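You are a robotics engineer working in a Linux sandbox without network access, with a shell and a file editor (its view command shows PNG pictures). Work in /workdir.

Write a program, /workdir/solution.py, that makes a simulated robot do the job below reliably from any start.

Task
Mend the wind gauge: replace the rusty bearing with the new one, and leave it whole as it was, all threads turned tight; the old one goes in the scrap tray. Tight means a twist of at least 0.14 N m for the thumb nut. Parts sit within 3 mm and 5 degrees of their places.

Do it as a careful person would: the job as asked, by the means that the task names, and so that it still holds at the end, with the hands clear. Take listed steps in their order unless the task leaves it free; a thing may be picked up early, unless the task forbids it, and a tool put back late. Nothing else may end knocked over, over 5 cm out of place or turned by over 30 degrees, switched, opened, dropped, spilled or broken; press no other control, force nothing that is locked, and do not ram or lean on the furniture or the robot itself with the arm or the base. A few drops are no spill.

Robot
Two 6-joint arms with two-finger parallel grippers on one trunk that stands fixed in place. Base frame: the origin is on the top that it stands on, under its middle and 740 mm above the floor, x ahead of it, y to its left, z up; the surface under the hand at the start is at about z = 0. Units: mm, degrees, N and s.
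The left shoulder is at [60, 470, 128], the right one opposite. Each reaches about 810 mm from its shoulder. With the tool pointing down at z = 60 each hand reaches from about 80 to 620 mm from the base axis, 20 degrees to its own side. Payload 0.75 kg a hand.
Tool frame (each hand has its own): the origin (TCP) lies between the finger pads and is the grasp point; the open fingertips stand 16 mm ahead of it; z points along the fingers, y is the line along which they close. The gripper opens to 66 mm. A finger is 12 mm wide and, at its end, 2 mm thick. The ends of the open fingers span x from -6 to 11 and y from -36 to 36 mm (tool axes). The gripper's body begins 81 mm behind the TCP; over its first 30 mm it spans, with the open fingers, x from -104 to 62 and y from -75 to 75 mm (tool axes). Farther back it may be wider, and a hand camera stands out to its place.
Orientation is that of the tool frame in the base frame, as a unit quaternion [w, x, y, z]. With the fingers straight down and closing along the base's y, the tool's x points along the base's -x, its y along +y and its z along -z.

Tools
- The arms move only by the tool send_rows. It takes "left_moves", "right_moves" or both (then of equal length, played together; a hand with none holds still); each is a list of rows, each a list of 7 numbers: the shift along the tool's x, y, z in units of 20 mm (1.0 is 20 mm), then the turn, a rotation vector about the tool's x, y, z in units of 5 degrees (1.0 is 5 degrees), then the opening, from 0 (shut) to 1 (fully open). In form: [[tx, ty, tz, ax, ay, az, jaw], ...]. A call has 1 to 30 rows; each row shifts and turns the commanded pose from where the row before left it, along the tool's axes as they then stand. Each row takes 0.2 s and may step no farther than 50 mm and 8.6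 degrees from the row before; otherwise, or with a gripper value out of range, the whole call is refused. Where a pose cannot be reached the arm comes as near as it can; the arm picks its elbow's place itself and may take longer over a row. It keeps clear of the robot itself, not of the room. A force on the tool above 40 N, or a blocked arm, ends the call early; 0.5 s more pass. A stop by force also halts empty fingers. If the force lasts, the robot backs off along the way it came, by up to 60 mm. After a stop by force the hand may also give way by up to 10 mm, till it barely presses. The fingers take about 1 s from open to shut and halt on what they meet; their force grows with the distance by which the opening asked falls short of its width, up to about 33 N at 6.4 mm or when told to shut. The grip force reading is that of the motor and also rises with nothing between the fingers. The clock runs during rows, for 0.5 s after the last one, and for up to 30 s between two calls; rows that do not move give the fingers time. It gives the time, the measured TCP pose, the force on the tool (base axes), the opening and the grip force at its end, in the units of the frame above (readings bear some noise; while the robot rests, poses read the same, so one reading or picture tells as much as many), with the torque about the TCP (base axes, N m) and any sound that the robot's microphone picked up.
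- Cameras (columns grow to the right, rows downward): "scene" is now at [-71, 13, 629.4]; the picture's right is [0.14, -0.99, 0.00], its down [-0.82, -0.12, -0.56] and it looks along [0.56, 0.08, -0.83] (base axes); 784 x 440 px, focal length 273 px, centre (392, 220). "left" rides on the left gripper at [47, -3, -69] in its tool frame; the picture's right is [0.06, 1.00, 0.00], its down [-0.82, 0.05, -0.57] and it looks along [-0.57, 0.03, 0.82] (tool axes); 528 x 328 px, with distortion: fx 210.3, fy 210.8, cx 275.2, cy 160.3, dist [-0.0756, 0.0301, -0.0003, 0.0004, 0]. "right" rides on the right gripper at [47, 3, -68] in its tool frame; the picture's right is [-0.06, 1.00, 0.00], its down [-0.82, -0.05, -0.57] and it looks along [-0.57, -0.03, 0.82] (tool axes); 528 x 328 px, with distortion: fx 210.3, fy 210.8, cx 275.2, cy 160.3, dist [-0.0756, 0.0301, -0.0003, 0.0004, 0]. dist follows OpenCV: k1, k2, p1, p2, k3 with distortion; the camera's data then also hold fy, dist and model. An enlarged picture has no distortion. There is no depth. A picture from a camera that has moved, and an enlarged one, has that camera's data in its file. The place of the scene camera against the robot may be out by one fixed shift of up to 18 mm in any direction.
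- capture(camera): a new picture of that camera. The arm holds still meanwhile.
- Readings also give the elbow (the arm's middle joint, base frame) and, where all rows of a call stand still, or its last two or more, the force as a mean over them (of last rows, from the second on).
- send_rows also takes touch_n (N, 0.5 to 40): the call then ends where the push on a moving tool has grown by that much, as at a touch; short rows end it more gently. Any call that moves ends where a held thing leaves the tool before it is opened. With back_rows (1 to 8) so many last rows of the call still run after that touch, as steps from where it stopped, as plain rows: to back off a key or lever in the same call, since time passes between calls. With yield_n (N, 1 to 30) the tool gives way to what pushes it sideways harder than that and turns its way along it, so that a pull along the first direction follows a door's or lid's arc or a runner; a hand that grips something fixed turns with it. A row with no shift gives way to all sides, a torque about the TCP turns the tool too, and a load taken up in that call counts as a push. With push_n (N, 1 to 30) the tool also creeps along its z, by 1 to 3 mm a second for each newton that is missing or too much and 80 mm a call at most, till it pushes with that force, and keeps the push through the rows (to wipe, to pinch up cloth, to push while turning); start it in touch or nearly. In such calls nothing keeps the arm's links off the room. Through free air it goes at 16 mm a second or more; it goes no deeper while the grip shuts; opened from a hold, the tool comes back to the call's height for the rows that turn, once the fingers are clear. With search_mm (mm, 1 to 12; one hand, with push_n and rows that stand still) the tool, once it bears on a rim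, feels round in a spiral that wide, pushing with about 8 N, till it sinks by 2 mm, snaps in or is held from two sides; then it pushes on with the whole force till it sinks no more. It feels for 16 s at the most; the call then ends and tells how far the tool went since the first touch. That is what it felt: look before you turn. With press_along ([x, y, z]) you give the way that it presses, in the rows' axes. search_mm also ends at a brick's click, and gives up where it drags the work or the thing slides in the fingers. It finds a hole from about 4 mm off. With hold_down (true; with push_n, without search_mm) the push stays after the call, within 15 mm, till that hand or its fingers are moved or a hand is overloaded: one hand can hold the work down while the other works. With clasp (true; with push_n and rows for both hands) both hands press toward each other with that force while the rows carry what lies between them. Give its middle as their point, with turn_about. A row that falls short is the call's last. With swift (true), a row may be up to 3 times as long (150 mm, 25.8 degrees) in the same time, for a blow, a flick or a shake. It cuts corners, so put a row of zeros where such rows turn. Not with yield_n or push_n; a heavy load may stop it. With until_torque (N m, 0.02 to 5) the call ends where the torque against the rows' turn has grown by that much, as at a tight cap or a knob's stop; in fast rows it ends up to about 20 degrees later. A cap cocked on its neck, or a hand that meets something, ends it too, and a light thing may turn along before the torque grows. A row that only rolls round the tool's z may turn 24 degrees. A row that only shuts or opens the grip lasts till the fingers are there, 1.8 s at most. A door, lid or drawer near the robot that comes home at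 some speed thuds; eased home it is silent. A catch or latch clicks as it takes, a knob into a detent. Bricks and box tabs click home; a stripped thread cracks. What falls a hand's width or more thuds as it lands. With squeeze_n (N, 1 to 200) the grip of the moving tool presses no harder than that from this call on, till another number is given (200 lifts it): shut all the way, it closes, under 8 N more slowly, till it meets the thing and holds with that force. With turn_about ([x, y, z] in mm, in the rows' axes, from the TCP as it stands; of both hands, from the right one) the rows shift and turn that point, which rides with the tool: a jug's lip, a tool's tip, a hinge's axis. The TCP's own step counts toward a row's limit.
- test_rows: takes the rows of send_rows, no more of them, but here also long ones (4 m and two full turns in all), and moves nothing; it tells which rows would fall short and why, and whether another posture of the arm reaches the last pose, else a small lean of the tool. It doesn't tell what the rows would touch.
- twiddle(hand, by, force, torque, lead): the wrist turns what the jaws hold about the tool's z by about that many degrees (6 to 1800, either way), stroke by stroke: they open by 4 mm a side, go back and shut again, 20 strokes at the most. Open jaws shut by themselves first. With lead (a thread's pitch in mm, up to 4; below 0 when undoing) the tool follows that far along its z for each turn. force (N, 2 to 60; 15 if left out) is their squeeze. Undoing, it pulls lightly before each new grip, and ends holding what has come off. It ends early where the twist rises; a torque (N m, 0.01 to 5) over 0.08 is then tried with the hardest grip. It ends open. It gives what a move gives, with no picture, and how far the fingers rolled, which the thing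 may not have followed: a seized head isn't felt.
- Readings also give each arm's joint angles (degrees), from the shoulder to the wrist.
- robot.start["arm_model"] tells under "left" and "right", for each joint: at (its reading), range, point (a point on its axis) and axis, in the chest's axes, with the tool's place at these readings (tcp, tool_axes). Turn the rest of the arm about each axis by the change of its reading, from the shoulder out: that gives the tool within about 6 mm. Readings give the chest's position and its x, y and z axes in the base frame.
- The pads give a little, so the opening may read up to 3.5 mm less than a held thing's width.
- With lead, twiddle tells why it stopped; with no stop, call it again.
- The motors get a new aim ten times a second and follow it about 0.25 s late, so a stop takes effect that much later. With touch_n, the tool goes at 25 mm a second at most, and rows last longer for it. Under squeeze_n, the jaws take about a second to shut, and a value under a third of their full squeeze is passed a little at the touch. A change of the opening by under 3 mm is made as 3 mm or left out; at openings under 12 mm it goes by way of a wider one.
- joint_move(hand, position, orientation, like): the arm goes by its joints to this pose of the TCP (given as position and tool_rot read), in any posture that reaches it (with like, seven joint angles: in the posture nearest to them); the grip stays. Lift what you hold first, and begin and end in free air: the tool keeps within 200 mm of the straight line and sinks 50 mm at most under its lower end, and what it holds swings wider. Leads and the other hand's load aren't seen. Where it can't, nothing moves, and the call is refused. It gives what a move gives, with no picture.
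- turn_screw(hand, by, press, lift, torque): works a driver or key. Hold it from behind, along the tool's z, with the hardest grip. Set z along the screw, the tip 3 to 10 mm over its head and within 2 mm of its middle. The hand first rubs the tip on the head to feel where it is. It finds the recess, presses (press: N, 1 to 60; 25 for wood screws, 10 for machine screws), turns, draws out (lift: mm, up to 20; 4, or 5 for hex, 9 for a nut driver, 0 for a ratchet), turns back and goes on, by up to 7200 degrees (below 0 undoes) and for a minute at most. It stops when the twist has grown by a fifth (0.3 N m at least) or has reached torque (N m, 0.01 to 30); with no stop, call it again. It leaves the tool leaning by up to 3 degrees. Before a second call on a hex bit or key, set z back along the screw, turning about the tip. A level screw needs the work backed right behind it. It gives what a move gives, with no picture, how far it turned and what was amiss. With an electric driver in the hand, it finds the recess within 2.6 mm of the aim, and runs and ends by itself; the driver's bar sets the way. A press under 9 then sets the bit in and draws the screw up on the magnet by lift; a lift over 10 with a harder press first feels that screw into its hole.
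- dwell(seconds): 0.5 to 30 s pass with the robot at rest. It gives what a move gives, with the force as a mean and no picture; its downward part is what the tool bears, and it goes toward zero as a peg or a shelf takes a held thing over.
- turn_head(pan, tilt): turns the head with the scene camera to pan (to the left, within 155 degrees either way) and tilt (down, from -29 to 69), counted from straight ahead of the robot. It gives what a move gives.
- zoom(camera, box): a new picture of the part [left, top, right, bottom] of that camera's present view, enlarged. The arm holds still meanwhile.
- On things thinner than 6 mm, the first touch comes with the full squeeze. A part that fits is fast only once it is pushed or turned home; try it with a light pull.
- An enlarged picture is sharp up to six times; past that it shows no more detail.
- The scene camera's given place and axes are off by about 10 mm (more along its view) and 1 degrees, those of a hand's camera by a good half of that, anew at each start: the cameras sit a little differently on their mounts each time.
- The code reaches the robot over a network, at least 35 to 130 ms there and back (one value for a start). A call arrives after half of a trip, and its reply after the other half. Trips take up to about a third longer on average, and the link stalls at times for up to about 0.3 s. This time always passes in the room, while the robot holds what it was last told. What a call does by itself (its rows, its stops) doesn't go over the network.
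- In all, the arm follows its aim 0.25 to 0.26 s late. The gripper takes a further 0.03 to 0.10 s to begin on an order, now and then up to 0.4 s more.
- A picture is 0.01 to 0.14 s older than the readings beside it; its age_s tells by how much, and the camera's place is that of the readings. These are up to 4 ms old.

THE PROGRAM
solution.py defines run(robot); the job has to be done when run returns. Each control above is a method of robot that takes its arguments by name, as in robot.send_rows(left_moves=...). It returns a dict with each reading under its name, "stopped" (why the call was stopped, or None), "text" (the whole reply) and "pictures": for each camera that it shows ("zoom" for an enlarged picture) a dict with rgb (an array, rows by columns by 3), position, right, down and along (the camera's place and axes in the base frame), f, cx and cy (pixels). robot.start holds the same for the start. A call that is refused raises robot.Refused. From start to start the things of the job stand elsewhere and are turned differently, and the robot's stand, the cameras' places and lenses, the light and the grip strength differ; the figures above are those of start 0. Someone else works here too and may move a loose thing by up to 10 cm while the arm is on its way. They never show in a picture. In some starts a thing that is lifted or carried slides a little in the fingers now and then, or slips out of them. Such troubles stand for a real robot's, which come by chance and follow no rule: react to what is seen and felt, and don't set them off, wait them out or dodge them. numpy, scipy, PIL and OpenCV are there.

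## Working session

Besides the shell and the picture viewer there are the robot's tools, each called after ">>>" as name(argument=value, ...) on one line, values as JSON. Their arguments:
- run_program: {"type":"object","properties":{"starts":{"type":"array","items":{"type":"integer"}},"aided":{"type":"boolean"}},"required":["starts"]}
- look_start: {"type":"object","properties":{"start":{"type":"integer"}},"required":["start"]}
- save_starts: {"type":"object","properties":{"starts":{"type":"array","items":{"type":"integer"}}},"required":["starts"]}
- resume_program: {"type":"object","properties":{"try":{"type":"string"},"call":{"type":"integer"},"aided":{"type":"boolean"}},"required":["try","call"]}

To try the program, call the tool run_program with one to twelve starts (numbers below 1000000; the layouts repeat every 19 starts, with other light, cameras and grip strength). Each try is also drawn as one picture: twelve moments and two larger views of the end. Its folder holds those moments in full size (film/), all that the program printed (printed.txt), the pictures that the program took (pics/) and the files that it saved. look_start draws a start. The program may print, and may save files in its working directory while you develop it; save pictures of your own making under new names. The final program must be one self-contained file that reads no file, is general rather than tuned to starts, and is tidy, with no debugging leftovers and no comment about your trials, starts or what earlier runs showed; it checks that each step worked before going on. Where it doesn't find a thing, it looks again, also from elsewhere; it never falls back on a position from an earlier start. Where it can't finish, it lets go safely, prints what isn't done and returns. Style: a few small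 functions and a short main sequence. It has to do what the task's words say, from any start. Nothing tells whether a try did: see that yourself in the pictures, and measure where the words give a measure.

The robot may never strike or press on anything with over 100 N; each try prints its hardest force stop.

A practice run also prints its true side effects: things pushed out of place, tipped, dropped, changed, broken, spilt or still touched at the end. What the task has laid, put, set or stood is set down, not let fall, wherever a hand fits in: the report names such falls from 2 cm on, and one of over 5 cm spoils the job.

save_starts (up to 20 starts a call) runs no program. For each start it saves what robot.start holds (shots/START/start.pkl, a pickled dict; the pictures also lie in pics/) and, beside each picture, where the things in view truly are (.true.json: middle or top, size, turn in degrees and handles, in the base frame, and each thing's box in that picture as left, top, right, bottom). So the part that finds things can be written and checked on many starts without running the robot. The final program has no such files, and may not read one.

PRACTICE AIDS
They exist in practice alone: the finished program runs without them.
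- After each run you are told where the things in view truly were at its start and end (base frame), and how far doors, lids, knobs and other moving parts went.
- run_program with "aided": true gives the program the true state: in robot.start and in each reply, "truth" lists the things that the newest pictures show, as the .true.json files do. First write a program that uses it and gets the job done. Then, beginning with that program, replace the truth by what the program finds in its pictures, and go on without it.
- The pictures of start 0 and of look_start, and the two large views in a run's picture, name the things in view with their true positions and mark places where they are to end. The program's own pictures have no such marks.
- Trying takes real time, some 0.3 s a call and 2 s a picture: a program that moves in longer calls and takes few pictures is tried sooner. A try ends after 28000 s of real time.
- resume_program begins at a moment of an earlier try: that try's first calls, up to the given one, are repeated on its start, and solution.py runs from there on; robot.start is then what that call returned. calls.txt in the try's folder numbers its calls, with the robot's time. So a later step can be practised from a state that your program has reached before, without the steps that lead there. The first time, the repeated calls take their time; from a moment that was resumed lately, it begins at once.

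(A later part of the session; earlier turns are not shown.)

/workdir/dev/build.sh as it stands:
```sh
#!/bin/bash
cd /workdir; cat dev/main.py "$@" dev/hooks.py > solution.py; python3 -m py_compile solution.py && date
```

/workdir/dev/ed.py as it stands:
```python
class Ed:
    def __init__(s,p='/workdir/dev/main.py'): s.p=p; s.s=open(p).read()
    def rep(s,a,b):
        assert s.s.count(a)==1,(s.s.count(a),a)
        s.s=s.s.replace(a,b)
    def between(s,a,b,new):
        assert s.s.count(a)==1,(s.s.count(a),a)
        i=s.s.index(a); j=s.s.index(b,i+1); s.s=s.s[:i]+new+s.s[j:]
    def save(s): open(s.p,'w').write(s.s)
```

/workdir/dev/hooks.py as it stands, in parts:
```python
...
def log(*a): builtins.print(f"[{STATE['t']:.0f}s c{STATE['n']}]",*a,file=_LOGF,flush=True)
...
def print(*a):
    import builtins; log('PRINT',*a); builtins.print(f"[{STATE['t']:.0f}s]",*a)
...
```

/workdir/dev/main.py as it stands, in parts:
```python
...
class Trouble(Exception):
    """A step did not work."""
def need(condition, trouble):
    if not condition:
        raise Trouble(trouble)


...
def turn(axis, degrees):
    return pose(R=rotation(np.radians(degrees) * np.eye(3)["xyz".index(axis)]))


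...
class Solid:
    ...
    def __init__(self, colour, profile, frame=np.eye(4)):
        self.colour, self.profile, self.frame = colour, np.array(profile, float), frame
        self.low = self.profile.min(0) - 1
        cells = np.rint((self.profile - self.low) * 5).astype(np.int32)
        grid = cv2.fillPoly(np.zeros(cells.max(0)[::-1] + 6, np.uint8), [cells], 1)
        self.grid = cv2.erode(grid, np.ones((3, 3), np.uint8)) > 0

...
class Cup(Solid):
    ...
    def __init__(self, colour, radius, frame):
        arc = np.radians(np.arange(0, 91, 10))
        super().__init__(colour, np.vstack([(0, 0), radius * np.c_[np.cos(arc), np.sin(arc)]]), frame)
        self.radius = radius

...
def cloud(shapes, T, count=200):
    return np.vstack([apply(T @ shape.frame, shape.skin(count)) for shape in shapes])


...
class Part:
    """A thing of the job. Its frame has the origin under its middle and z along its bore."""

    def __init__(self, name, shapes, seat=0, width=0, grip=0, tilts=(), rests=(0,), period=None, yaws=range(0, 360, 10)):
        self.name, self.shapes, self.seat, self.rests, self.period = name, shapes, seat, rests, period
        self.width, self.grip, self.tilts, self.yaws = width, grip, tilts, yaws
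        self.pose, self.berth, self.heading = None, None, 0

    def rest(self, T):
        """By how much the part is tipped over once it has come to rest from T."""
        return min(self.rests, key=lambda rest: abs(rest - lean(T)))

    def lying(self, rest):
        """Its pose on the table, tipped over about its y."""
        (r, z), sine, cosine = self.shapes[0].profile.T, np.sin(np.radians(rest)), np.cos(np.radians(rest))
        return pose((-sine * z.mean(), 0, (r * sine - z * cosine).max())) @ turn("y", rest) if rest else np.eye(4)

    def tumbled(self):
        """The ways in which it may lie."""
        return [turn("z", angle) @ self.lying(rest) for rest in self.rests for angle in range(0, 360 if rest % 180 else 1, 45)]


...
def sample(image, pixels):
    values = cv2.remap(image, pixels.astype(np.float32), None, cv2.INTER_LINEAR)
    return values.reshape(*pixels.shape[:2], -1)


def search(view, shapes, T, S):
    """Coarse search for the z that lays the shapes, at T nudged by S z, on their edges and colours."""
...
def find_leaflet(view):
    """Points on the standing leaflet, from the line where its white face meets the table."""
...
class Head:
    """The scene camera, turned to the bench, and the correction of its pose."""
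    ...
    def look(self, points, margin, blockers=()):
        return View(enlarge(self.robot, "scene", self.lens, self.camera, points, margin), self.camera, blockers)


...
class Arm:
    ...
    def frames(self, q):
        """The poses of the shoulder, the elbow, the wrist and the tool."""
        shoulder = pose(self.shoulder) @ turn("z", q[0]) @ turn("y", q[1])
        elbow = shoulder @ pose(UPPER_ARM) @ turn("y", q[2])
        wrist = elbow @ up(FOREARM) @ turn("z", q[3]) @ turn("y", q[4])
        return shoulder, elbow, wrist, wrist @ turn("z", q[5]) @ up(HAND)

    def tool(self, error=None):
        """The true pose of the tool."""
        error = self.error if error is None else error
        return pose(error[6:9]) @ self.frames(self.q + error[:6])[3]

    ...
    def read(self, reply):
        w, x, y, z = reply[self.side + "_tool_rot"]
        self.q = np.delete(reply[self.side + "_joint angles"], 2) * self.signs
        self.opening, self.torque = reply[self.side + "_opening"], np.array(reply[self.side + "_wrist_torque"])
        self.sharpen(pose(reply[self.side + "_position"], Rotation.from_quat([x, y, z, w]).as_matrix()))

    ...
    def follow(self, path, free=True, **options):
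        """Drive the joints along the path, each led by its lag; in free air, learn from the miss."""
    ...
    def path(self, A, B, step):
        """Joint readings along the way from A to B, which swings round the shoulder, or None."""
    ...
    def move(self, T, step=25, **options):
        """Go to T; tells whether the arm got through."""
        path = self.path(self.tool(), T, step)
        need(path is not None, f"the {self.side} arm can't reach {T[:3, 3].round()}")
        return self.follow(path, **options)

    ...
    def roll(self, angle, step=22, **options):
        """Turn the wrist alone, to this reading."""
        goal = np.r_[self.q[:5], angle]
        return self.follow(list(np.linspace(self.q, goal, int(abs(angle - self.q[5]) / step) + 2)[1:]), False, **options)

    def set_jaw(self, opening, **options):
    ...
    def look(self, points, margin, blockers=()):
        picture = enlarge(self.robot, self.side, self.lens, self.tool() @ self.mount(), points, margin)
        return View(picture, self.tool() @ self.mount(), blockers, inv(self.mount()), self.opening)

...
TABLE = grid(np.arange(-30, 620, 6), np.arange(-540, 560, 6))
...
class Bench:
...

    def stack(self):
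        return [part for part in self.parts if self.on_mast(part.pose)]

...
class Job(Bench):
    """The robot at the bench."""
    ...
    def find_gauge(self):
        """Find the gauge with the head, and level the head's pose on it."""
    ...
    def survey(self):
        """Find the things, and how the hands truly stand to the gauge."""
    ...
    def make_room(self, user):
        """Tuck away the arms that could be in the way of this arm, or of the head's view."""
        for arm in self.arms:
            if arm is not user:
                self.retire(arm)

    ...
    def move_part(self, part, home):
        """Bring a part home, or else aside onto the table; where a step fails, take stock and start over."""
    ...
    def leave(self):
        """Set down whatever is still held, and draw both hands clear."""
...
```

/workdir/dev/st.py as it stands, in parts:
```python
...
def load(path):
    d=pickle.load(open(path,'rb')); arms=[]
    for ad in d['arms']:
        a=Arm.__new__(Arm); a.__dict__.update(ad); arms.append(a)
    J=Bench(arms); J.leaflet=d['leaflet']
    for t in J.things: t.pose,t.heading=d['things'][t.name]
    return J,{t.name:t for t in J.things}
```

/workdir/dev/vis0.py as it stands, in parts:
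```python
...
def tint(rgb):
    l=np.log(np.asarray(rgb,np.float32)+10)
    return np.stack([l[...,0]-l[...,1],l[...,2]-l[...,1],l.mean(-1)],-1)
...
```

>>> run_program(starts=[2005,1023,2011,2012,2013,2014,2015,2016,2017,2018,2021,2024], aided=true)

```text
start 2005: the program ran to its end; ended at 1097 s after 711 calls; force stops 0; side effects: none; picture: runs/027_start2005/film.png
truly, at the start (base frame, mm): new bearing middle [294.0, 202.0, 7.0], turned 76.0 degrees; wind vane middle [226.0, 66.0, 97.0], turned -90.0 degrees; long spacer middle [226.0, 60.0, 114.0], turned -90.0 degrees; brass bush middle [226.0, 60.0, 136.0], turned -90.0 degrees; cup rotor middle [224.0, 45.0, 162.0], turned -90.0 degrees; rain hood middle [226.0, 60.0, 174.0], turned -90.0 degrees; thumb nut middle [226.0, 60.0, 192.0], turned -90.0 degrees; rusty bearing middle [226.0, 60.0, 67.0], turned -90.0 degrees; scrap tray top [176.0, -270.0, 4.0], turned -90.0 degrees; scrap tray middle [176.0, -270.0, 15.0], turned -90.0 degrees
truly, at the end (base frame, mm): new bearing middle [226.0, 60.0, 67.0], turned 25.0 degrees; wind vane middle [226.0, 66.0, 97.0], turned -90.0 degrees; long spacer middle [226.0, 60.0, 114.0], turned -89.0 degrees; brass bush middle [226.0, 60.0, 136.0], turned -48.0 degrees; cup rotor middle [224.0, 44.0, 162.0], turned -90.0 degrees; rain hood middle [226.0, 60.0, 174.0], turned -59.0 degrees; thumb nut middle [226.0, 60.0, 192.0], turned 104.0 degrees; rusty bearing middle [181.0, -272.0, 11.0], turned 13.0 degrees; scrap tray top [176.0, -272.0, 4.0], turned -90.0 degrees; leaflet middle [466.0, 486.0, 133.0], turned -92.0 degrees; scrap tray middle [176.0, -272.0, 15.0], turned -90.0 degrees
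[817s] Starting over: the right hand has come down on something.
[1084s] The wind gauge is mended.

start 1023: the program ran to its end; ended at 1084 s after 670 calls; force stops 0; side effects: none; picture: runs/027_start1023/film.png
truly, at the start (base frame, mm): new bearing middle [129.0, 256.0, 7.0], turned -90.0 degrees; wind vane middle [226.0, 16.0, 97.0], turned -90.0 degrees; long spacer middle [226.0, 10.0, 114.0], turned -90.0 degrees; brass bush middle [226.0, 10.0, 136.0], turned -90.0 degrees; cup rotor middle [224.0, -5.0, 162.0], turned -90.0 degrees; rain hood middle [226.0, 10.0, 174.0], turned -90.0 degrees; thumb nut middle [226.0, 10.0, 192.0], turned -90.0 degrees; rusty bearing middle [226.0, 10.0, 67.0], turned -90.0 degrees; scrap tray top [176.0, -320.0, 4.0], turned -90.0 degrees; scrap tray middle [176.0, -320.0, 15.0], turned -90.0 degrees; leaflet middle [440.0, 367.0, 133.0], turned -94.0 degrees
truly, at the end (base frame, mm): new bearing middle [226.0, 10.0, 67.0], turned -48.0 degrees; wind vane middle [226.0, 16.0, 97.0], turned -90.0 degrees; long spacer middle [226.0, 10.0, 114.0], turned -48.0 degrees; brass bush middle [226.0, 10.0, 136.0], turned -69.0 degrees; cup rotor middle [224.0, -6.0, 162.0], turned -90.0 degrees; rain hood middle [226.0, 10.0, 174.0], turned -57.0 degrees; thumb nut middle [226.0, 10.0, 192.0], turned 137.0 degrees; rusty bearing middle [175.0, -316.0, 11.0], turned 22.0 degrees; scrap tray top [176.0, -318.0, 4.0], turned -90.0 degrees; leaflet middle [440.0, 367.0, 133.0], turned -94.0 degrees; scrap tray middle [176.0, -318.0, 15.0], turned -90.0 degrees
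[667s] Starting over: the bush slipped out.
[1070s] The wind gauge is mended.

start 2011: the program ran to its end; ended at 1669 s after 1049 calls; force stops 0; side effects: none; picture: runs/027_start2011/film.png
truly, at the start (base frame, mm): new bearing middle [129.0, 256.0, 7.0], turned -90.0 degrees; wind vane middle [226.0, 16.0, 97.0], turned -90.0 degrees; long spacer middle [226.0, 10.0, 114.0], turned -90.0 degrees; brass bush middle [226.0, 10.0, 136.0], turned -90.0 degrees; cup rotor middle [224.0, -5.0, 162.0], turned -90.0 degrees; rain hood middle [226.0, 10.0, 174.0], turned -90.0 degrees; thumb nut middle [226.0, 10.0, 192.0], turned -90.0 degrees; rusty bearing middle [226.0, 10.0, 67.0], turned -90.0 degrees; scrap tray top [176.0, -320.0, 4.0], turned -90.0 degrees; leaflet middle [440.0, 367.0, 133.0], turned -94.0 degrees; scrap tray middle [176.0, -320.0, 15.0], turned -90.0 degrees
truly, at the end (base frame, mm): new bearing middle [226.0, 10.0, 67.0], turned -48.0 degrees; wind vane middle [226.0, 16.0, 97.0], turned -90.0 degrees; long spacer middle [226.0, 10.0, 114.0], turned -94.0 degrees; brass bush middle [226.0, 9.0, 136.0], turned -28.0 degrees; cup rotor middle [224.0, -6.0, 162.0], turned -90.0 degrees; rain hood middle [226.0, 10.0, 174.0], turned -53.0 degrees; thumb nut middle [226.0, 10.0, 192.0], turned 34.0 degrees; rusty bearing middle [175.0, -317.0, 11.0], turned 13.0 degrees; scrap tray top [176.0, -318.0, 4.0], turned -90.0 degrees; leaflet middle [440.0, 367.0, 133.0], turned -94.0 degrees; scrap tray middle [176.0, -318.0, 15.0], turned -90.0 degrees
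[859s] Starting over: the left hand has come down on something.
[1079s] Starting over: the left hand has come down on something.
[1330s] Starting over: the left hand has come down on something.
[1658s] The wind gauge is mended.

start 2012: the program ran to its end; ended at 972 s after 648 calls; force stops 0; side effects: none; picture: runs/027_start2012/film.png
truly, at the start (base frame, mm): new bearing middle [181.0, 255.0, 7.0], turned -31.0 degrees; wind vane middle [276.0, 116.0, 97.0], turned -90.0 degrees; long spacer middle [276.0, 110.0, 114.0], turned -90.0 degrees; brass bush middle [276.0, 110.0, 136.0], turned -90.0 degrees; cup rotor middle [274.0, 95.0, 162.0], turned -90.0 degrees; rain hood middle [276.0, 110.0, 174.0], turned -90.0 degrees; thumb nut middle [276.0, 110.0, 192.0], turned -90.0 degrees; rusty bearing middle [276.0, 110.0, 67.0], turned -90.0 degrees; scrap tray top [226.0, -220.0, 4.0], turned -90.0 degrees; leaflet middle [506.0, 390.0, 133.0], turned -91.0 degrees; scrap tray middle [226.0, -220.0, 15.0], turned -90.0 degrees
truly, at the end (base frame, mm): new bearing middle [276.0, 110.0, 67.0], turned 40.0 degrees; wind vane middle [276.0, 115.0, 97.0], turned -90.0 degrees; long spacer middle [276.0, 110.0, 114.0], turned -86.0 degrees; brass bush middle [276.0, 110.0, 136.0], turned -111.0 degrees; cup rotor middle [274.0, 95.0, 162.0], turned -90.0 degrees; rain hood middle [276.0, 110.0, 174.0], turned -91.0 degrees; thumb nut middle [276.0, 110.0, 192.0], turned 147.0 degrees; rusty bearing middle [230.0, -219.0, 11.0], turned 21.0 degrees; scrap tray top [226.0, -220.0, 4.0], turned -90.0 degrees; leaflet middle [506.0, 390.0, 133.0], turned -91.0 degrees
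[270s] Starting over: the rotor isn't where it was.
[962s] The wind gauge is mended.

start 2013: the program ran to its end; ended at 964 s after 648 calls; force stops 0; side effects: none; picture: runs/027_start2013/film.png
truly, at the start (base frame, mm): new bearing middle [147.0, 166.0, 7.0], turned 104.0 degrees; wind vane middle [276.0, 116.0, 97.0], turned -90.0 degrees; long spacer middle [276.0, 110.0, 114.0], turned -90.0 degrees; brass bush middle [276.0, 110.0, 136.0], turned -90.0 degrees; cup rotor middle [274.0, 95.0, 162.0], turned -90.0 degrees; rain hood middle [276.0, 110.0, 174.0], turned -90.0 degrees; thumb nut middle [276.0, 110.0, 192.0], turned -90.0 degrees; rusty bearing middle [276.0, 110.0, 67.0], turned -90.0 degrees; scrap tray top [226.0, -220.0, 4.0], turned -90.0 degrees; leaflet middle [498.0, 442.0, 133.0], turned -82.0 degrees; scrap tray middle [226.0, -220.0, 15.0], turned -90.0 degrees
truly, at the end (base frame, mm): new bearing middle [276.0, 110.0, 67.0], turned 153.0 degrees; wind vane middle [276.0, 116.0, 97.0], turned -90.0 degrees; long spacer middle [276.0, 110.0, 114.0], turned -71.0 degrees; brass bush middle [276.0, 110.0, 136.0], turned -113.0 degrees; cup rotor middle [274.0, 95.0, 162.0], turned -89.0 degrees; rain hood middle [276.0, 110.0, 174.0], turned -85.0 degrees; thumb nut middle [276.0, 110.0, 192.0], turned 147.0 degrees; rusty bearing middle [228.0, -224.0, 11.0], turned 21.0 degrees; scrap tray top [226.0, -222.0, 4.0], turned -90.0 degrees; leaflet middle [498.0, 442.0, 133.0], turned -82.0 degrees; scrap tray middle [226.0, -222.0, 15.0], turned -90.0 degrees
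[954s] The wind gauge is mended.

start 2014: the program ran to its end; ended at 889 s after 556 calls; force stops 0; side effects: none; picture: runs/027_start2014/film.png
truly, at the start (base frame, mm): new bearing middle [34.0, 307.0, 7.0], turned 136.0 degrees; wind vane middle [276.0, 166.0, 97.0], turned -90.0 degrees; long spacer middle [276.0, 160.0, 114.0], turned -90.0 degrees; brass bush middle [276.0, 160.0, 136.0], turned -90.0 degrees; cup rotor middle [274.0, 145.0, 162.0], turned -90.0 degrees; rain hood middle [276.0, 160.0, 174.0], turned -90.0 degrees; thumb nut middle [276.0, 160.0, 192.0], turned -90.0 degrees; rusty bearing middle [276.0, 160.0, 67.0], turned -90.0 degrees; scrap tray top [226.0, -170.0, 4.0], turned -90.0 degrees; leaflet middle [520.0, 423.0, 133.0], turned -75.0 degrees; scrap tray middle [226.0, -170.0, 15.0], turned -90.0 degrees
truly, at the end (base frame, mm): new bearing middle [276.0, 159.0, 67.0], turned -103.0 degrees; wind vane middle [276.0, 166.0, 97.0], turned -89.0 degrees; long spacer middle [276.0, 160.0, 114.0], turned -62.0 degrees; brass bush middle [276.0, 159.0, 136.0], turned -103.0 degrees; cup rotor middle [274.0, 145.0, 162.0], turned -90.0 degrees; rain hood middle [277.0, 160.0, 174.0], turned -76.0 degrees; thumb nut middle [276.0, 160.0, 192.0], turned 155.0 degrees; rusty bearing middle [227.0, -169.0, 11.0], turned 22.0 degrees; scrap tray top [226.0, -170.0, 4.0], turned -90.0 degrees; leaflet middle [520.0, 423.0, 133.0], turned -75.0 degrees
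[878s] The wind gauge is mended.

start 2015: the program ran to its end; ended at 1057 s after 646 calls; force stops 0; side effects: none; picture: runs/027_start2015/film.png
truly, at the start (base frame, mm): new bearing middle [261.0, 274.0, 7.0], turned -24.0 degrees; wind vane middle [226.0, 66.0, 97.0], turned -90.0 degrees; long spacer middle [226.0, 60.0, 114.0], turned -90.0 degrees; brass bush middle [226.0, 60.0, 136.0], turned -90.0 degrees; cup rotor middle [224.0, 45.0, 162.0], turned -90.0 degrees; rain hood middle [226.0, 60.0, 174.0], turned -90.0 degrees; thumb nut middle [226.0, 60.0, 192.0], turned -90.0 degrees; rusty bearing middle [226.0, 60.0, 67.0], turned -90.0 degrees; scrap tray top [176.0, -270.0, 4.0], turned -90.0 degrees; scrap tray middle [176.0, -270.0, 15.0], turned -90.0 degrees; leaflet middle [465.0, 438.0, 133.0], turned -95.0 degrees
truly, at the end (base frame, mm): new bearing middle [226.0, 60.0, 67.0], turned -2.0 degrees; wind vane middle [226.0, 66.0, 97.0], turned -90.0 degrees; long spacer middle [226.0, 60.0, 114.0], turned 174.0 degrees; brass bush middle [226.0, 60.0, 136.0], turned -74.0 degrees; cup rotor middle [224.0, 44.0, 162.0], turned -91.0 degrees; rain hood middle [226.0, 60.0, 174.0], turned -54.0 degrees; thumb nut middle [226.0, 60.0, 192.0], turned 14.0 degrees; rusty bearing middle [175.0, -269.0, 11.0], turned -11.0 degrees; scrap tray top [176.0, -270.0, 4.0], turned -90.0 degrees; leaflet middle [465.0, 438.0, 133.0], turned -95.0 degrees; scrap tray middle [176.0, -270.0, 15.0], turned -90.0 degrees
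[610s] Starting over: the left arm was stopped.
[1044s] The wind gauge is mended.

start 2016: the program ran to its end; ended at 912 s after 594 calls; force stops 0; side effects: none; picture: runs/027_start2016/film.png
truly, at the start (base frame, mm): new bearing middle [75.0, 272.0, 7.0], turned 36.0 degrees; wind vane middle [226.0, 166.0, 97.0], turned -90.0 degrees; long spacer middle [226.0, 160.0, 114.0], turned -90.0 degrees; brass bush middle [226.0, 160.0, 136.0], turned -90.0 degrees; cup rotor middle [224.0, 145.0, 162.0], turned -90.0 degrees; rain hood middle [226.0, 160.0, 174.0], turned -90.0 degrees; thumb nut middle [226.0, 160.0, 192.0], turned -90.0 degrees; rusty bearing middle [226.0, 160.0, 67.0], turned -90.0 degrees; scrap tray top [176.0, -170.0, 4.0], turned -90.0 degrees; leaflet middle [485.0, 425.0, 133.0], turned -81.0 degrees
truly, at the end (base frame, mm): new bearing middle [226.0, 159.0, 67.0], turned 127.0 degrees; wind vane middle [226.0, 166.0, 97.0], turned -90.0 degrees; long spacer middle [226.0, 159.0, 114.0], turned -71.0 degrees; brass bush middle [226.0, 160.0, 136.0], turned -71.0 degrees; cup rotor middle [224.0, 144.0, 162.0], turned -91.0 degrees; rain hood middle [226.0, 160.0, 174.0], turned -20.0 degrees; thumb nut middle [226.0, 160.0, 192.0], turned 142.0 degrees; rusty bearing middle [177.0, -170.0, 11.0], turned 1.0 degrees; scrap tray top [176.0, -171.0, 4.0], turned -90.0 degrees; leaflet middle [485.0, 425.0, 133.0], turned -81.0 degrees
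[903s] The wind gauge is mended.

start 2017: the program ran to its end; ended at 982 s after 655 calls; force stops 0; side effects: none; picture: runs/027_start2017/film.png
truly, at the start (base frame, mm): new bearing middle [196.0, 348.0, 7.0], turned 146.0 degrees; wind vane middle [226.0, 116.0, 97.0], turned -90.0 degrees; long spacer middle [226.0, 110.0, 114.0], turned -90.0 degrees; brass bush middle [226.0, 110.0, 136.0], turned -90.0 degrees; cup rotor middle [224.0, 95.0, 162.0], turned -90.0 degrees; rain hood middle [226.0, 110.0, 174.0], turned -90.0 degrees; thumb nut middle [226.0, 110.0, 192.0], turned -90.0 degrees; rusty bearing middle [226.0, 110.0, 67.0], turned -90.0 degrees; scrap tray top [176.0, -220.0, 4.0], turned -90.0 degrees; leaflet middle [413.0, 414.0, 133.0], turned -90.0 degrees; scrap tray middle [176.0, -220.0, 15.0], turned -90.0 degrees
truly, at the end (base frame, mm): new bearing middle [226.0, 110.0, 67.0], turned -138.0 degrees; wind vane middle [226.0, 116.0, 97.0], turned -90.0 degrees; long spacer middle [226.0, 110.0, 114.0], turned -89.0 degrees; brass bush middle [226.0, 110.0, 136.0], turned -82.0 degrees; cup rotor middle [224.0, 95.0, 162.0], turned -90.0 degrees; rain hood middle [226.0, 110.0, 174.0], turned -78.0 degrees; thumb nut middle [226.0, 110.0, 192.0], turned 137.0 degrees; rusty bearing middle [177.0, -220.0, 11.0], turned -33.0 degrees; scrap tray top [176.0, -220.0, 4.0], turned -90.0 degrees; leaflet middle [413.0, 414.0, 133.0], turned -90.0 degrees
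[972s] The wind gauge is mended.

start 2018: the program ran to its end; ended at 967 s after 613 calls; force stops 0; side effects: none; picture: runs/027_start2018/film.png
truly, at the start (base frame, mm): new bearing middle [185.0, 314.0, 7.0], turned -170.0 degrees; wind vane middle [276.0, 116.0, 97.0], turned -90.0 degrees; long spacer middle [276.0, 110.0, 114.0], turned -90.0 degrees; brass bush middle [276.0, 110.0, 136.0], turned -90.0 degrees; cup rotor middle [274.0, 95.0, 162.0], turned -90.0 degrees; rain hood middle [276.0, 110.0, 174.0], turned -90.0 degrees; thumb nut middle [276.0, 110.0, 192.0], turned -90.0 degrees; rusty bearing middle [276.0, 110.0, 67.0], turned -90.0 degrees; scrap tray top [226.0, -220.0, 4.0], turned -90.0 degrees; leaflet middle [478.0, 513.0, 133.0], turned -87.0 degrees; scrap tray middle [226.0, -220.0, 15.0], turned -90.0 degrees
truly, at the end (base frame, mm): new bearing middle [276.0, 110.0, 67.0], turned -92.0 degrees; wind vane middle [276.0, 116.0, 97.0], turned -90.0 degrees; long spacer middle [276.0, 110.0, 114.0], turned -74.0 degrees; brass bush middle [276.0, 110.0, 136.0], turned -112.0 degrees; cup rotor middle [274.0, 95.0, 162.0], turned -89.0 degrees; rain hood middle [277.0, 110.0, 174.0], turned -20.0 degrees; thumb nut middle [276.0, 110.0, 192.0], turned 147.0 degrees; rusty bearing middle [233.0, -224.0, 11.0], turned 12.0 degrees; scrap tray top [224.0, -224.0, 4.0], turned -90.0 degrees; leaflet middle [478.0, 513.0, 133.0], turned -87.0 degrees; scrap tray middle [224.0, -224.0, 15.0], turned -90.0 degrees
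[956s] The wind gauge is mended.

start 2021: the program ran to its end; ended at 1008 s after 703 calls; force stops 0; side effects: none; picture: runs/027_start2021/film.png
truly, at the start (base frame, mm): new bearing middle [169.0, 380.0, 7.0], turned -35.0 degrees; wind vane middle [226.0, 66.0, 97.0], turned -90.0 degrees; long spacer middle [226.0, 60.0, 114.0], turned -90.0 degrees; brass bush middle [226.0, 60.0, 136.0], turned -90.0 degrees; cup rotor middle [224.0, 45.0, 162.0], turned -90.0 degrees; rain hood middle [226.0, 60.0, 174.0], turned -90.0 degrees; thumb nut middle [226.0, 60.0, 192.0], turned -90.0 degrees; rusty bearing middle [226.0, 60.0, 67.0], turned -90.0 degrees; scrap tray top [176.0, -270.0, 4.0], turned -90.0 degrees; scrap tray middle [176.0, -270.0, 15.0], turned -90.0 degrees; leaflet middle [419.0, 496.0, 133.0], turned -80.0 degrees
truly, at the end (base frame, mm): new bearing middle [226.0, 60.0, 67.0], turned -57.0 degrees; wind vane middle [226.0, 66.0, 97.0], turned -90.0 degrees; long spacer middle [227.0, 60.0, 114.0], turned -83.0 degrees; brass bush middle [226.0, 60.0, 136.0], turned -83.0 degrees; cup rotor middle [224.0, 45.0, 162.0], turned -91.0 degrees; rain hood middle [226.0, 60.0, 174.0], turned -20.0 degrees; thumb nut middle [226.0, 60.0, 192.0], turned 103.0 degrees; rusty bearing middle [183.0, -270.0, 11.0], turned 1.0 degrees; scrap tray top [175.0, -272.0, 4.0], turned -90.0 degrees; leaflet middle [419.0, 496.0, 133.0], turned -80.0 degrees; scrap tray middle [175.0, -272.0, 15.0], turned -90.0 degrees
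[472s] Starting over: the left arm was stopped.
[995s] The wind gauge is mended.

start 2024: the program ran to its end; ended at 1073 s after 669 calls; force stops 0; side effects: none; picture: runs/027_start2024/film.png
truly, at the start (base frame, mm): new bearing middle [294.0, 202.0, 7.0], turned 76.0 degrees; wind vane middle [226.0, 66.0, 97.0], turned -90.0 degrees; long spacer middle [226.0, 60.0, 114.0], turned -90.0 degrees; brass bush middle [226.0, 60.0, 136.0], turned -90.0 degrees; cup rotor middle [224.0, 45.0, 162.0], turned -90.0 degrees; rain hood middle [226.0, 60.0, 174.0], turned -90.0 degrees; thumb nut middle [226.0, 60.0, 192.0], turned -90.0 degrees; rusty bearing middle [226.0, 60.0, 67.0], turned -90.0 degrees; scrap tray top [176.0, -270.0, 4.0], turned -90.0 degrees; scrap tray middle [176.0, -270.0, 15.0], turned -90.0 degrees
truly, at the end (base frame, mm): new bearing middle [226.0, 60.0, 67.0], turned 25.0 degrees; wind vane middle [226.0, 66.0, 97.0], turned -90.0 degrees; long spacer middle [226.0, 60.0, 114.0], turned -82.0 degrees; brass bush middle [227.0, 60.0, 136.0], turned -38.0 degrees; cup rotor middle [224.0, 45.0, 162.0], turned -90.0 degrees; rain hood middle [226.0, 60.0, 174.0], turned -63.0 degrees; thumb nut middle [226.0, 60.0, 192.0], turned 130.0 degrees; rusty bearing middle [185.0, -272.0, 11.0], turned 1.0 degrees; scrap tray top [175.0, -274.0, 4.0], turned -90.0 degrees; leaflet middle [466.0, 486.0, 133.0], turned -92.0 degrees; scrap tray middle [175.0, -274.0, 15.0], turned -90.0 degrees
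[791s] Starting over: the right hand has come down on something.
[1062s] The wind gauge is mended.
```

```bash
cd /workdir && for r in 2005 2024 2011; do echo "== $r"; grep -B9 "come down" runs/027_start$r/log.txt | cut -c1-140; done; for r in 2015 2021; do echo "== $r"; grep -B4 "was stopped" runs/027_start$r/log.txt | cut -c1-240; done
```

```text
== 2005
[809s c536]   move r [ 71.2 552.9 225.5  29.3  20.4  -0.2] miss [ 0.08  0.1  -2.04] 0.4deg F [ 5.7 12.8  3.3] o41.3 
[810s c537]   move r [ 71.2 552.9 225.5  29.3  20.4  -0.2] miss [-0.4  -0.83 -2.06] 0.5deg F [ 6.  11.5  2.2] o41.3 
[810s c538]   move r [ 71.2 552.9 225.5  29.3  20.4  -0.2] miss [0.52 0.34 3.03] 0.2deg F [ 0.5 -1.8 -3.1] o41.3 
[812s c539]   move r [ 71.2 552.9 225.5  29.3  20.4  -0.2] miss [ 0.45  1.21 -0.17] 0.5deg F [ 7.  13.5  4.4] o41.3 
[812s c540]   move r [ 71.2 552.9 225.5  29.3  20.4  -0.2] miss [-0.71  0.13  2.49] 0.3deg F [ -6.9 -14.9  -7. ] o41.3 
[812s c541]   fit137 blue+white+steel+orange+brass+ q=0.73 c=0.67 d=[-1.03 -0.19 -0.2  -0.06  0.1  -0.03] |z|=1.6
[815s c542]   move r [ 71.2 552.9 225.5  29.3  20.4  -0.2] miss [0.32 0.94 0.51] 0.3deg F [ 6.8 15.4  5.5] o41.3 
[816s c543]   move r [ 71.2 552.9 225.5  29.3  20.4  -0.2] miss [-0.74 -1.32 -1.33] 0.5deg F [ 3.1  6.3 -0.4] o41.3 
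[817s c544]   move r [ 71.2 552.9 225.5  29.3  20.4  -0.2] miss [0.15 1.31 5.04] 0.7deg F [-0.7 -4.5 -7.1] o41.3 
[817s c544] PRINT Starting over: the right hand has come down on something.
== 2024
[780s c494] > hover right  
[785s c496]   move r [ 71.9 554.1 230.   27.9  21.    0.5] miss [ 0.14 -0.86 -2.73] 0.3deg F [ -7.3 -14.8  -7.7] o40.6 
[785s c497]   fit142 yellow q=0.91 c=0.76 d=[-0.03 -0.01  0.01  0.26 -0.08 -0.  ] |z|=0.1
[785s c497] hold True [-0.71 -1.65 -1.17 -0.82 -0.01  0.01] o 40.6 truth ([227.0, 58.0, 215.0], -51.0, 1)
[785s c498]   fit143 blue+white+steel+orange+brass+ q=0.75 c=0.68 d=[ 0.42  0.   -0.27 -0.03 -0.09  0.05] |z|=0.4
[788s c499]   move r [ 71.9 554.2 227.3  27.9  20.7   0.4] miss [ 2.62 -1.23 -1.17] 0.4deg F [ -4.5 -12.5  -5.2] o40.6 
[789s c500]   move r [ 71.9 554.2 227.3  27.9  20.7   0.4] miss [-0.65  2.09  2.68] 0.8deg F [ 2.3  3.5 -1.5] o40.6 
[790s c501]   move r [ 71.9 554.2 227.3  27.9  20.7   0.4] miss [-2.3  -0.82 -2.13] 0.7deg F [ 3.3 10.7  2. ] o40.6 
[791s c502]   move r [ 71.9 554.2 227.3  27.9  20.7   0.4] miss [-0.75  2.19  5.78] 0.9deg F [-3.2 -5.3 -6.1] o40.6 
[791s c502] PRINT Starting over: the right hand has come down on something.
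== 2011
[855s c577]   move l [-70.  484.8 226.1 150.   -0.1   0.1] miss [-0.63 -0.35  1.17] 0.6deg F [-0.9  2.1 -0.5] o24.8 
[856s c578]   move l [-70.  484.8 226.1 150.   -0.1   0.1] miss [ 0.55  0.6  -0.35] 0.5deg F [-5.4 14.6 -6.1] o24.8 
[856s c579]   fit138 red q=0.65 c=0.73 d=[ 0.02  0.02 -0.03  1.27  0.46  0.  ] |z|=0.3
[856s c579]   fit139 red q=0.62 c=0.73 d=[-0.02  0.17  0.01  1.9   0.64  0.  ] |z|=0.2
[856s c579]   fit140 red q=0.61 c=0.73 d=[-0.03  0.19  0.02  1.94  0.66  0.  ] |z|=0.1
[856s c579] hold True [ 0.08  0.15 -1.1  -0.11  0.08  0.08] o 24.8 truth ([227.0, 12.0, 214.0], 102.0, 0)
[857s c580]   move l [-69.9 484.8 220.1 150.   -0.1   0.1] miss [-1.96 -1.54 -0.7 ] 0.6deg F [  5.3 -12.7   5.8] o24.8 
[858s c581]   move l [-69.9 484.8 220.1 150.   -0.1   0.1] miss [ 0.36  0.41 -2.89] 0.6deg F [  5.3 -16.6   4.6] o24.8 
[859s c582]   move l [-69.9 484.8 220.1 150.   -0.1   0.1] miss [-2.15 -1.52  5.64] 0.5deg F [-0.4  3.9 -5.6] o24.8 
[859s c582] PRINT Starting over: the left hand has come down on something.
--
[1056s c695]   roll -150.0 z 207.8 o37.8 F [1.5, -0.8, -0.8] Tz 0.12 
[1057s c696]   move l [-70.  484.9 206.8 150.5   0.    0. ] miss [ 0.52 -0.37 -0.28] 0.4deg F [-6.1 12.2 -4.9] o37.8 
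[1057s c696] > grasp left nut
[1060s c698]   move l [-70.1 485.3 204.9 151.   -0.1  -0. ] miss [0.02 0.1  1.51] 0.4deg F [-1.4 -0.9  6.1] o26.4 
[1070s c700]   roll 150.3 z 205.3 o26.4 F [1.5, -8.3, 12.1] Tz -0.11 
[1076s c702]   roll -149.8 z 201.3 o38.4 F [-0.2, -0.8, 2.9] Tz 0.09 
[1077s c703]   move l [-70.  484.9 205.8 150.6   0.    0. ] miss [-1.18 -0.38 -0.23] 0.3deg F [ 2.9 -4.4 -2.2] o38.4 
[1078s c704]   move l [-70.  484.9 205.8 150.6   0.    0. ] miss [1.61 0.25 0.49] 0.2deg F [ 2.2 -6.3 -1.5] o38.4 
[1079s c705]   move l [-70.  484.9 205.8 150.6   0.    0. ] miss [-0.5  -0.83  5.22] 0.7deg F [-0.5  3.4 -4.7] o38.4 
[1079s c705] PRINT Starting over: the left hand has come down on something.
--
[1312s c841]   move l [-70.  484.9 206.8 151.    0.    0. ] miss [ 0.27 -0.97  2.63] 0.7deg F [ 1.5 -5.1 -1.8] o37.8 
[1313s c842]   move l [-70.  484.9 206.8 151.    0.    0. ] miss [-0.15  0.04  1.25] 0.3deg F [-2.5  6.8 -1. ] o37.8 
[1313s c842] > grasp left nut
[1315s c844]   move l [-70.  484.6 205.9 151.2   0.2   0.3] miss [-0.01 -0.    1.5 ] 0.0deg F [  2.7 -10.9   3. ] o26.4 
[1323s c846]   roll 149.8 z 206.1 o25.0 F [-3.5, 4.5, -3.5] Tz -0.18 
[1327s c848]   roll -150.2 z 203.8 o38.0 F [2.6, -6.0, -0.4] Tz 0.09 
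[1328s c849]   move l [-70.  484.9 205.8 151.1   0.    0. ] miss [ 0.85 -0.75  2.06] 0.5deg F [-0.8  5.6 -4.9] o38.0 
[1329s c850]   move l [-70.  484.9 205.8 151.1   0.    0. ] miss [-0.64  0.45 -3.3 ] 0.3deg F [  5.8 -13.3   3.2] o38.0 
[1330s c851]   move l [-70.  484.9 205.8 151.1   0.    0. ] miss [ 0.57 -1.19  5.67] 0.6deg F [ 0.5 -3.2  0.3] o38.0 
[1330s c851] PRINT Starting over: the left hand has come down on something.
== 2015
[608s c375]   move l [-38.2 177.3  55.3 -41.8  15.    0. ] miss [ 0.18  0.1  -0.93] 0.5deg F [-0.1 -2.8  4.6] o45.6 
[608s c376]   fit90 white q=0.87 c=0.49 d=[ 0.12 -0.17  0.06  0.   -0.   -0.  ] |z|=0.1
[610s c377]   ! send_rows None ["left hand out of reach, approached as far as the arm can: row 2 (row 2: the arm would meet the robot's body; short by 4.0 mm and 0.0 degrees)"]
[610s c377]   move l [-38.2 177.5  33.3 -41.8  15.    0. ] miss [0.4  0.52 4.36] 0.4deg F [1.5 1.  4.8] o45.6 STOPPED
[610s c377] PRINT Starting over: the left arm was stopped.
== 2021
[465s c309] > reach_for left new bearing
[470s c310]   move l [-38.3 143.4 230.  138.3  30.   -0. ] miss [-2.15 -2.33 -0.27] 0.4deg F [1.5 0.8 3.6] o58.8 
[472s c311]   ! send_rows None ["left hand out of reach, approached as far as the arm can: row 7 (row 7: the arm would meet the robot's body; short by 23.0 mm and 1.0 degrees)"]
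[472s c311]   move l [-38.3 143.4  70.9 138.3  30.   -0. ] miss [ 1.61  0.75 25.64] 0.5deg F [ 1.1 -1.6  3.7] o58.8 STOPPED
[472s c311] PRINT Starting over: the left arm was stopped.
```

```bash
cd /workdir && python3 - <<'EOF'
import sys
sys.path.insert(0,'dev')
from ed import Ed
e=Ed()
e.rep('''        for tries in range(6):
            need(self.move(T, step), f"the {self.side} arm was stopped")
            miss = (self.tool() - T)[:3, 3]
            need(miss[2] < 5 or not tries, f"the {self.side} hand has come down on something")
''','''        miss = np.zeros(3)
        for _ in range(6):
            need(self.move(T, step), f"the {self.side} arm was stopped")
            before, miss = miss, (self.tool() - T)[:3, 3]
            need(min(before[2], miss[2]) < 5, f"the {self.side} hand has come down on something")
''')
e.rep("awkward = np.array([(reach - 370) / 220, q[3] / 90,","awkward = np.array([(reach - 370) / 220, max(230 - reach, 0) / 40, q[3] / 90,")
e.save()
EOF
cat > dev/t26.py <<'EOF'
import glob,re,numpy as np
n=0;worst=[]
for run in sorted(glob.glob('/workdir/runs/02[23567]_*')):
    prev=None
    for l in open(run+'/log.txt'):
        m=re.search(r'move (\w) \[(.*?)\] miss \[(.*?)\]',l)
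        if not m: prev=None; continue
        z=float(m.group(3).split()[2])
        if prev and prev[0]==m.group(2): n+=1; worst.append((min(z,prev[1]),run[-13:],l[:14]))
        prev=(m.group(2),z)
print(n); print(sorted(worst)[::-1][:14])
EOF
python3 dev/t26.py; awk 'length>130' dev/main.py | wc -l;  awk 'length>120' dev/main.py | wc -l
```

```text
5296
[(8.12, '026_start2002', '[743s c469]   '), (8.12, '026_start2002', '[742s c468]   '), (8.09, '026_start2002', '[744s c470]   '), (7.99, '026_start2002', '[745s c471]   '), (7.34, '026_start2004', '[270s c162]   '), (7.01, '026_start2004', '[271s c163]   '), (6.81, '026_start2004', '[272s c164]   '), (3.98, 's/023_start54', '[909s c609]   '), (3.66, '025_start1016', '[102s c52]   m'), (3.39, '025_start1012', '[695s c419]   '), (3.19, '026_start2004', '[591s c411]   '), (2.9, '025_start1016', '[719s c498]   '), (2.82, '025_start1046', '[912s c590]   '), (2.41, '026_start2000', '[672s c415]   ')]
0
9
```

```bash
cd /workdir && cat > dev/t27.py <<'EOF'
import pickle,sys,re,numpy as np
for run in sys.argv[1:]:
    d=pickle.load(open(f'/workdir/runs/{run}/trace.pkl','rb')); last=None
    L=open(f'/workdir/runs/{run}/log.txt').read().split('\n')
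    print('==',run,[l for l in L if 'plan' in l and '   4.  ]' in l][-1][:110])
    for n,m,k,r in d['trace']:
        for t in r.get('truth') or []:
            if t['name']=='scrap tray' and 'centre' in t:
                v=(t['centre'],t['yaw'],t['tilt'])
                if last and v!=last: print(n,m,v,r.get('right_opening'),r.get('right_contact_force'),[l[:110] for l in L if f' c{n}]' in l][:2])
                last=v
EOF
python3 dev/t27.py 027_start2024 027_start2018 027_start2013 026_start2004
```

```text
== 027_start2024 [464s c273] plan right tilt 30 [232.41  56.52  60.  ] -> [ 186.92 -276.74    4.  ] shunned 0 rest 0->0 cpu 0.1
294 send_rows ([175.0, -273.0, 15.0], -90.0, 0) 45.1 [1.9, 1.7, 15.0] []
295 send_rows ([175.0, -274.0, 15.0], -90.0, 0) 45.4 [-0.5, -0.8, -6.3] ['[497s c295]   move r [ 56.  239.7  61.1 113.9  30.6  -0.9] miss [1.43 0.49 0.53] 0.3deg F [-0.5 -0.8 -6.3] o45']
== 027_start2018 [405s c239] plan right tilt 30 [273.74 110.71  60.  ] -> [ 228.04 -223.41    4.  ] shunned 0 rest 0->0 cpu 0.1
262 send_rows ([225.0, -223.0, 15.0], -90.0, 0) 44.3 [-0.9, -1.3, 9.5] []
263 send_rows ([224.0, -224.0, 15.0], -90.0, 0) 44.5 [0.5, -0.6, -5.5] ['[443s c263]   move r [ 55.1 307.1  62.5 115.5  30.3  -0.6] miss [1.07 0.72 0.39] 0.5deg F [ 0.5 -0.6 -5.5] o44']
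== 027_start2013 [412s c265] plan right tilt 35 [273.21 120.82  60.  ] -> [ 222.95 -212.59    4.  ] shunned 0 rest 0->0 cpu 0.1
290 send_rows ([226.0, -222.0, 15.0], -90.0, 0) 44.6 [1.6, -0.2, 8.1] []
== 026_start2004 [381s c250] plan right tilt 30 [326.55 -35.02  60.  ] -> [ 274.94 -368.18    4.  ] shunned 0 rest 0->0 cpu 0.1
272 send_rows ([276.0, -372.0, 15.0], -90.0, 0) 44.5 [0.5, -0.9, 4.3] []
273 send_rows ([276.0, -373.0, 15.0], -90.0, 0) 44.8 [-0.2, 0.0, -5.1] ['[412s c273]   move r [ 27.1 235.5  62.  -27.9  30.7   0.2] miss [1.74 2.96 1.66] 0.7deg F [-0.2  0.  -5.1] o44']
```

```bash
cd /workdir && python3 - <<'EOF'
import sys
sys.path.insert(0,'dev')
from ed import Ed
e=Ed()
e.rep('''    """Points on the standing leaflet, from the line where its white face meets the table."""''','''    """Points on the standing leaflet, from the line where its white face meets the table, or None."""''')
e.rep('''    need(patches, "the leaflet isn't seen")
''','''    if not patches:
        return None
''')
e.rep('''    a, b = max(zip(corners, np.roll(corners, -1, 0)),
               key=lambda ends: np.cross(np.subtract(*ends), view.camera[:3, 3] - ends[0])[2] / norm(ends[0] + ends[1]))
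    need(norm(b - a) > 200, "the leaflet isn't seen")
''','''    eye = view.camera[:3, 3]
    a, b = max(zip(corners, np.roll(corners, -1, 0)),
               key=lambda ends: np.cross(np.subtract(*ends), eye - ends[0])[2] / norm(ends[0] + ends[1]))
    if norm(b - a) < 200:
        return None
''')
e.rep('''    def __init__(self, robot):
        robot.turn_head(pan=4, tilt=59)
''','''    def __init__(self, robot, pan, tilt):
        robot.turn_head(pan=pan, tilt=tilt)
''')
e.rep("        self.head, self.tight = Head(robot), False\n","        self.robot, self.head, self.tight = robot, None, False\n")
e.rep('''    def sight_mast(self, arm, margin=12):''','''    def find_scene(self):
        """Find the gauge and the leaflet behind it; where they don't show, turn the head another way."""
        for pan, tilt in ((4, 59), (10, 54), (-2, 63), (16, 58)):
            self.head = Head(self.robot, pan, tilt)
            self.make_room(self.head)
            leaflet = find_leaflet(self.head.look(TABLE.reshape(-1, 3), 150)) if self.find_gauge() else None
            if leaflet is not None:
                self.leaflet = leaflet
                return
        raise Trouble("the gauge and its leaflet aren't seen")

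    def sight_mast(self, arm, margin=12):''')
e.rep('''        self.make_room(self.head)
        need(any(self.find_gauge() for _ in range(3)), "the gauge isn't seen")
        self.leaflet = find_leaflet(self.head.look(TABLE.reshape(-1, 3), 150))
''','''        self.find_scene()
''')
e.between('def run(robot):','    job.leave()','''def describe(part, home):
    return f"put the {part.name} in its place" if home else f"take off the {part.name}"


def run(robot):
    job = Job(robot)
    upper_parts = job.parts[2:]
    steps = [(part, False) for part in upper_parts[::-1]] + [(part, True) for part in [job.old, job.new, *upper_parts]]
    try:
        job.survey()
        while steps:
            job.move_part(*steps[0])
            steps.pop(0)
        print("The wind gauge is mended.")
    except (Trouble, robot.Refused) as trouble:
        print(f"Giving up: {trouble}. Not done: {', '.join(describe(*step) for step in steps)}.")
    finally:
    ''')
e.save()
EOF
tail -22 dev/main.py; awk 'length>120{print FILENAME":"NR": "$0}' dev/main.py; python3 -m pyflakes dev/main.py 2>&1 | head
```

```text
            except Trouble as trouble:
                print(f"The {arm.side} hand isn't clear yet: {trouble}.")


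def describe(part, home):
    return f"put the {part.name} in its place" if home else f"take off the {part.name}"


def run(robot):
    job = Job(robot)
    upper_parts = job.parts[2:]
    steps = [(part, False) for part in upper_parts[::-1]] + [(part, True) for part in [job.old, job.new, *upper_parts]]
    try:
        job.survey()
        while steps:
            job.move_part(*steps[0])
            steps.pop(0)
        print("The wind gauge is mended.")
    except (Trouble, robot.Refused) as trouble:
        print(f"Giving up: {trouble}. Not done: {', '.join(describe(*step) for step in steps)}.")
    finally:
        job.leave()
dev/main.py:227:     def __init__(self, name, shapes, seat=0, width=0, grip=0, tilts=(), rests=(0,), period=None, yaws=range(0, 360, 10)):
dev/main.py:243:         return [turn("z", angle) @ self.lying(rest) for rest in self.rests for angle in range(0, 360 if rest % 180 else 1, 45)]
dev/main.py:260:     nut = Solid("red", [(5.2, 0), (9, 0), (9, 6), (12.6, 6), (13.6, 7), (13.6, 16), (12.6, 17), (5.2, 17), (4.2, 16), (4.2, 1)])
dev/main.py:304:         grey = (np.abs(tint[..., 0] - 0.1) < 0.15) & (np.abs(tint[..., 1] + 0.06) < 0.15) & (np.abs(tint[..., 2] - 4.7) < 0.5)
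dev/main.py:392:         score = (sample(cv2.GaussianBlur(grain, (0, 0), blur), pixels[:, :len(P)]) * wanted).sum(2).mean(1) * blur ** 0.5
dev/main.py:679:         return self.follow(list(np.linspace(self.q, goal, int(abs(angle - self.q[5]) / step) + 2)[1:]), False, **options)
dev/main.py:825:         kept = [cloud(other.shapes, other.berth) for other in self.parts if other is not part and other.berth is not None]
dev/main.py:1094:             if path is None or across and min(norm(self.leaflet - arm.frames(p)[3][:3, 3], axis=1).min() for p in path) < 110:
python3.13: No module named pyflakes
```

```bash
cd /workdir && python3 - <<'EOF'
import sys
sys.path.insert(0,'dev')
from ed import Ed
e=Ed()
e.rep('''    def __init__(self, name, shapes, seat=0, width=0, grip=0, tilts=(), rests=(0,), period=None, yaws=range(0, 360, 10)):
''','''    def __init__(self, name, shapes, seat=0, width=0, grip=0, tilts=(), rests=(0,), period=None,
                 yaws=range(0, 360, 10)):
''')
e.rep('''    """A thing of the job. Its frame has the origin under its middle and z along its bore."""
''','''    """A thing of the job. Its frame has the origin under its middle and z along its bore.

    seat is its height on the mast; width, grip (a height), tilts and yaws say how the fingers may take it;
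    rests are the angles at which it can lie tipped over; after period degrees it looks the same, unless it is round.
    """
''')
e.rep('''        return [turn("z", angle) @ self.lying(rest) for rest in self.rests for angle in range(0, 360 if rest % 180 else 1, 45)]
''','''        return [turn("z", angle) @ self.lying(rest)
                for rest in self.rests for angle in range(0, 360 if rest % 180 else 1, 45)]
''')
e.rep('''(13.6, 16), (12.6, 17), (5.2, 17), (4.2, 16), (4.2, 1)])''','''(13.6, 16), (12.6, 17),
                        (5.2, 17), (4.2, 16), (4.2, 1)])''')
e.rep('''        grey = (np.abs(tint[..., 0] - 0.1) < 0.15) & (np.abs(tint[..., 1] + 0.06) < 0.15) & (np.abs(tint[..., 2] - 4.7) < 0.5)
''','''        grey = (np.abs(tint - np.float32([0.1, -0.06, 4.7])) < np.float32([0.15, 0.15, 0.5])).all(2)
''')
e.rep('''        score = (sample(cv2.GaussianBlur(grain, (0, 0), blur), pixels[:, :len(P)]) * wanted).sum(2).mean(1) * blur ** 0.5
''','''        found = sample(cv2.GaussianBlur(grain, (0, 0), blur), pixels[:, :len(P)])
        score = (found * wanted).sum(2).mean(1) * blur ** 0.5
''')
e.rep('''        goal = np.r_[self.q[:5], angle]
        return self.follow(list(np.linspace(self.q, goal, int(abs(angle - self.q[5]) / step) + 2)[1:]), False, **options)
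''','''        path = np.linspace(self.q, np.r_[self.q[:5], angle], int(abs(angle - self.q[5]) / step) + 2)
        return self.follow(list(path[1:]), free=False, **options)
''')
e.rep('''        kept = [cloud(other.shapes, other.berth) for other in self.parts if other is not part and other.berth is not None]
''','''        kept = [cloud(p.shapes, p.berth) for p in self.parts if p is not part and p.berth is not None]
''')
e.rep('''            if path is None or across and min(norm(self.leaflet - arm.frames(p)[3][:3, 3], axis=1).min() for p in path) < 110:
''','''            if path is None or across and any(self.near_leaflet(arm.frames(p)[3]) for p in path):
''')
e.rep('''    def stack(self):
''','''    def near_leaflet(self, T):
        return norm(self.leaflet - T[:3, 3], axis=1).min() < 110

    def stack(self):
''')
e.save()
import ast,re,collections
src=open('dev/main.py').read(); t=ast.parse(src)
names=[n.name for n in ast.walk(t) if isinstance(n,(ast.FunctionDef,ast.ClassDef))]+[x.id for n in t.body if isinstance(n,ast.Assign) for tt in n.targets for x in ast.walk(tt) if isinstance(x,ast.Name)]
print('unused',[n for n in names if len(re.findall(r'\b'+n+r'\b',src))<2])
for f in ast.walk(t):
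    if isinstance(f,ast.FunctionDef):
        st={x.id for x in ast.walk(f) if isinstance(x,ast.Name) and isinstance(x.ctx,ast.Store)}|{a.arg for a in f.args.args}; ld={x.id for x in ast.walk(f) if isinstance(x,ast.Name) and isinstance(x.ctx,ast.Load)}
        u=st-ld-{'_','self'}
        if u: print(f.name,u)
print('longest',sorted(((f.end_lineno-f.lineno+1,f.name) for f in ast.walk(t) if isinstance(f,ast.FunctionDef)))[::-1][:8])
EOF
awk 'length>120{print NR": "$0}' dev/main.py; grep -n "#" dev/main.py; wc -l dev/main.py; dev/build.sh
```

```text
unused ['run']
outline {'eye'}
longest [(28, 'search'), (26, 'make_parts'), (25, '__init__'), (21, 'move_part'), (19, 'follow'), (18, 'sight_held'), (17, 'survey'), (17, 'free_spots')]
25:# ---------------------------------------------------------------- geometry
81:# ---------------------------------------------------------------- shapes
283:# ---------------------------------------------------------------- seeing
285:# Mean and deviation of log(R/G), log(B/G) and log brightness, against the table's grey.
510:# ---------------------------------------------------------------- arms
514:# Deviations of an arm's error, which holds the offsets of its joints, of its stand and of its camera's mount.
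731:# ---------------------------------------------------------------- planning
911:# ---------------------------------------------------------------- working
923:    # ------------------------------------------------------------ looking
1081:    # ------------------------------------------------------------ moving
1119:    # ------------------------------------------------------------ taking
1161:    # ------------------------------------------------------------ putting
1247:    # ------------------------------------------------------------ the nut
1322:    # ------------------------------------------------------------ steps of the job
1407 dev/main.py
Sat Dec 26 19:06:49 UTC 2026
```

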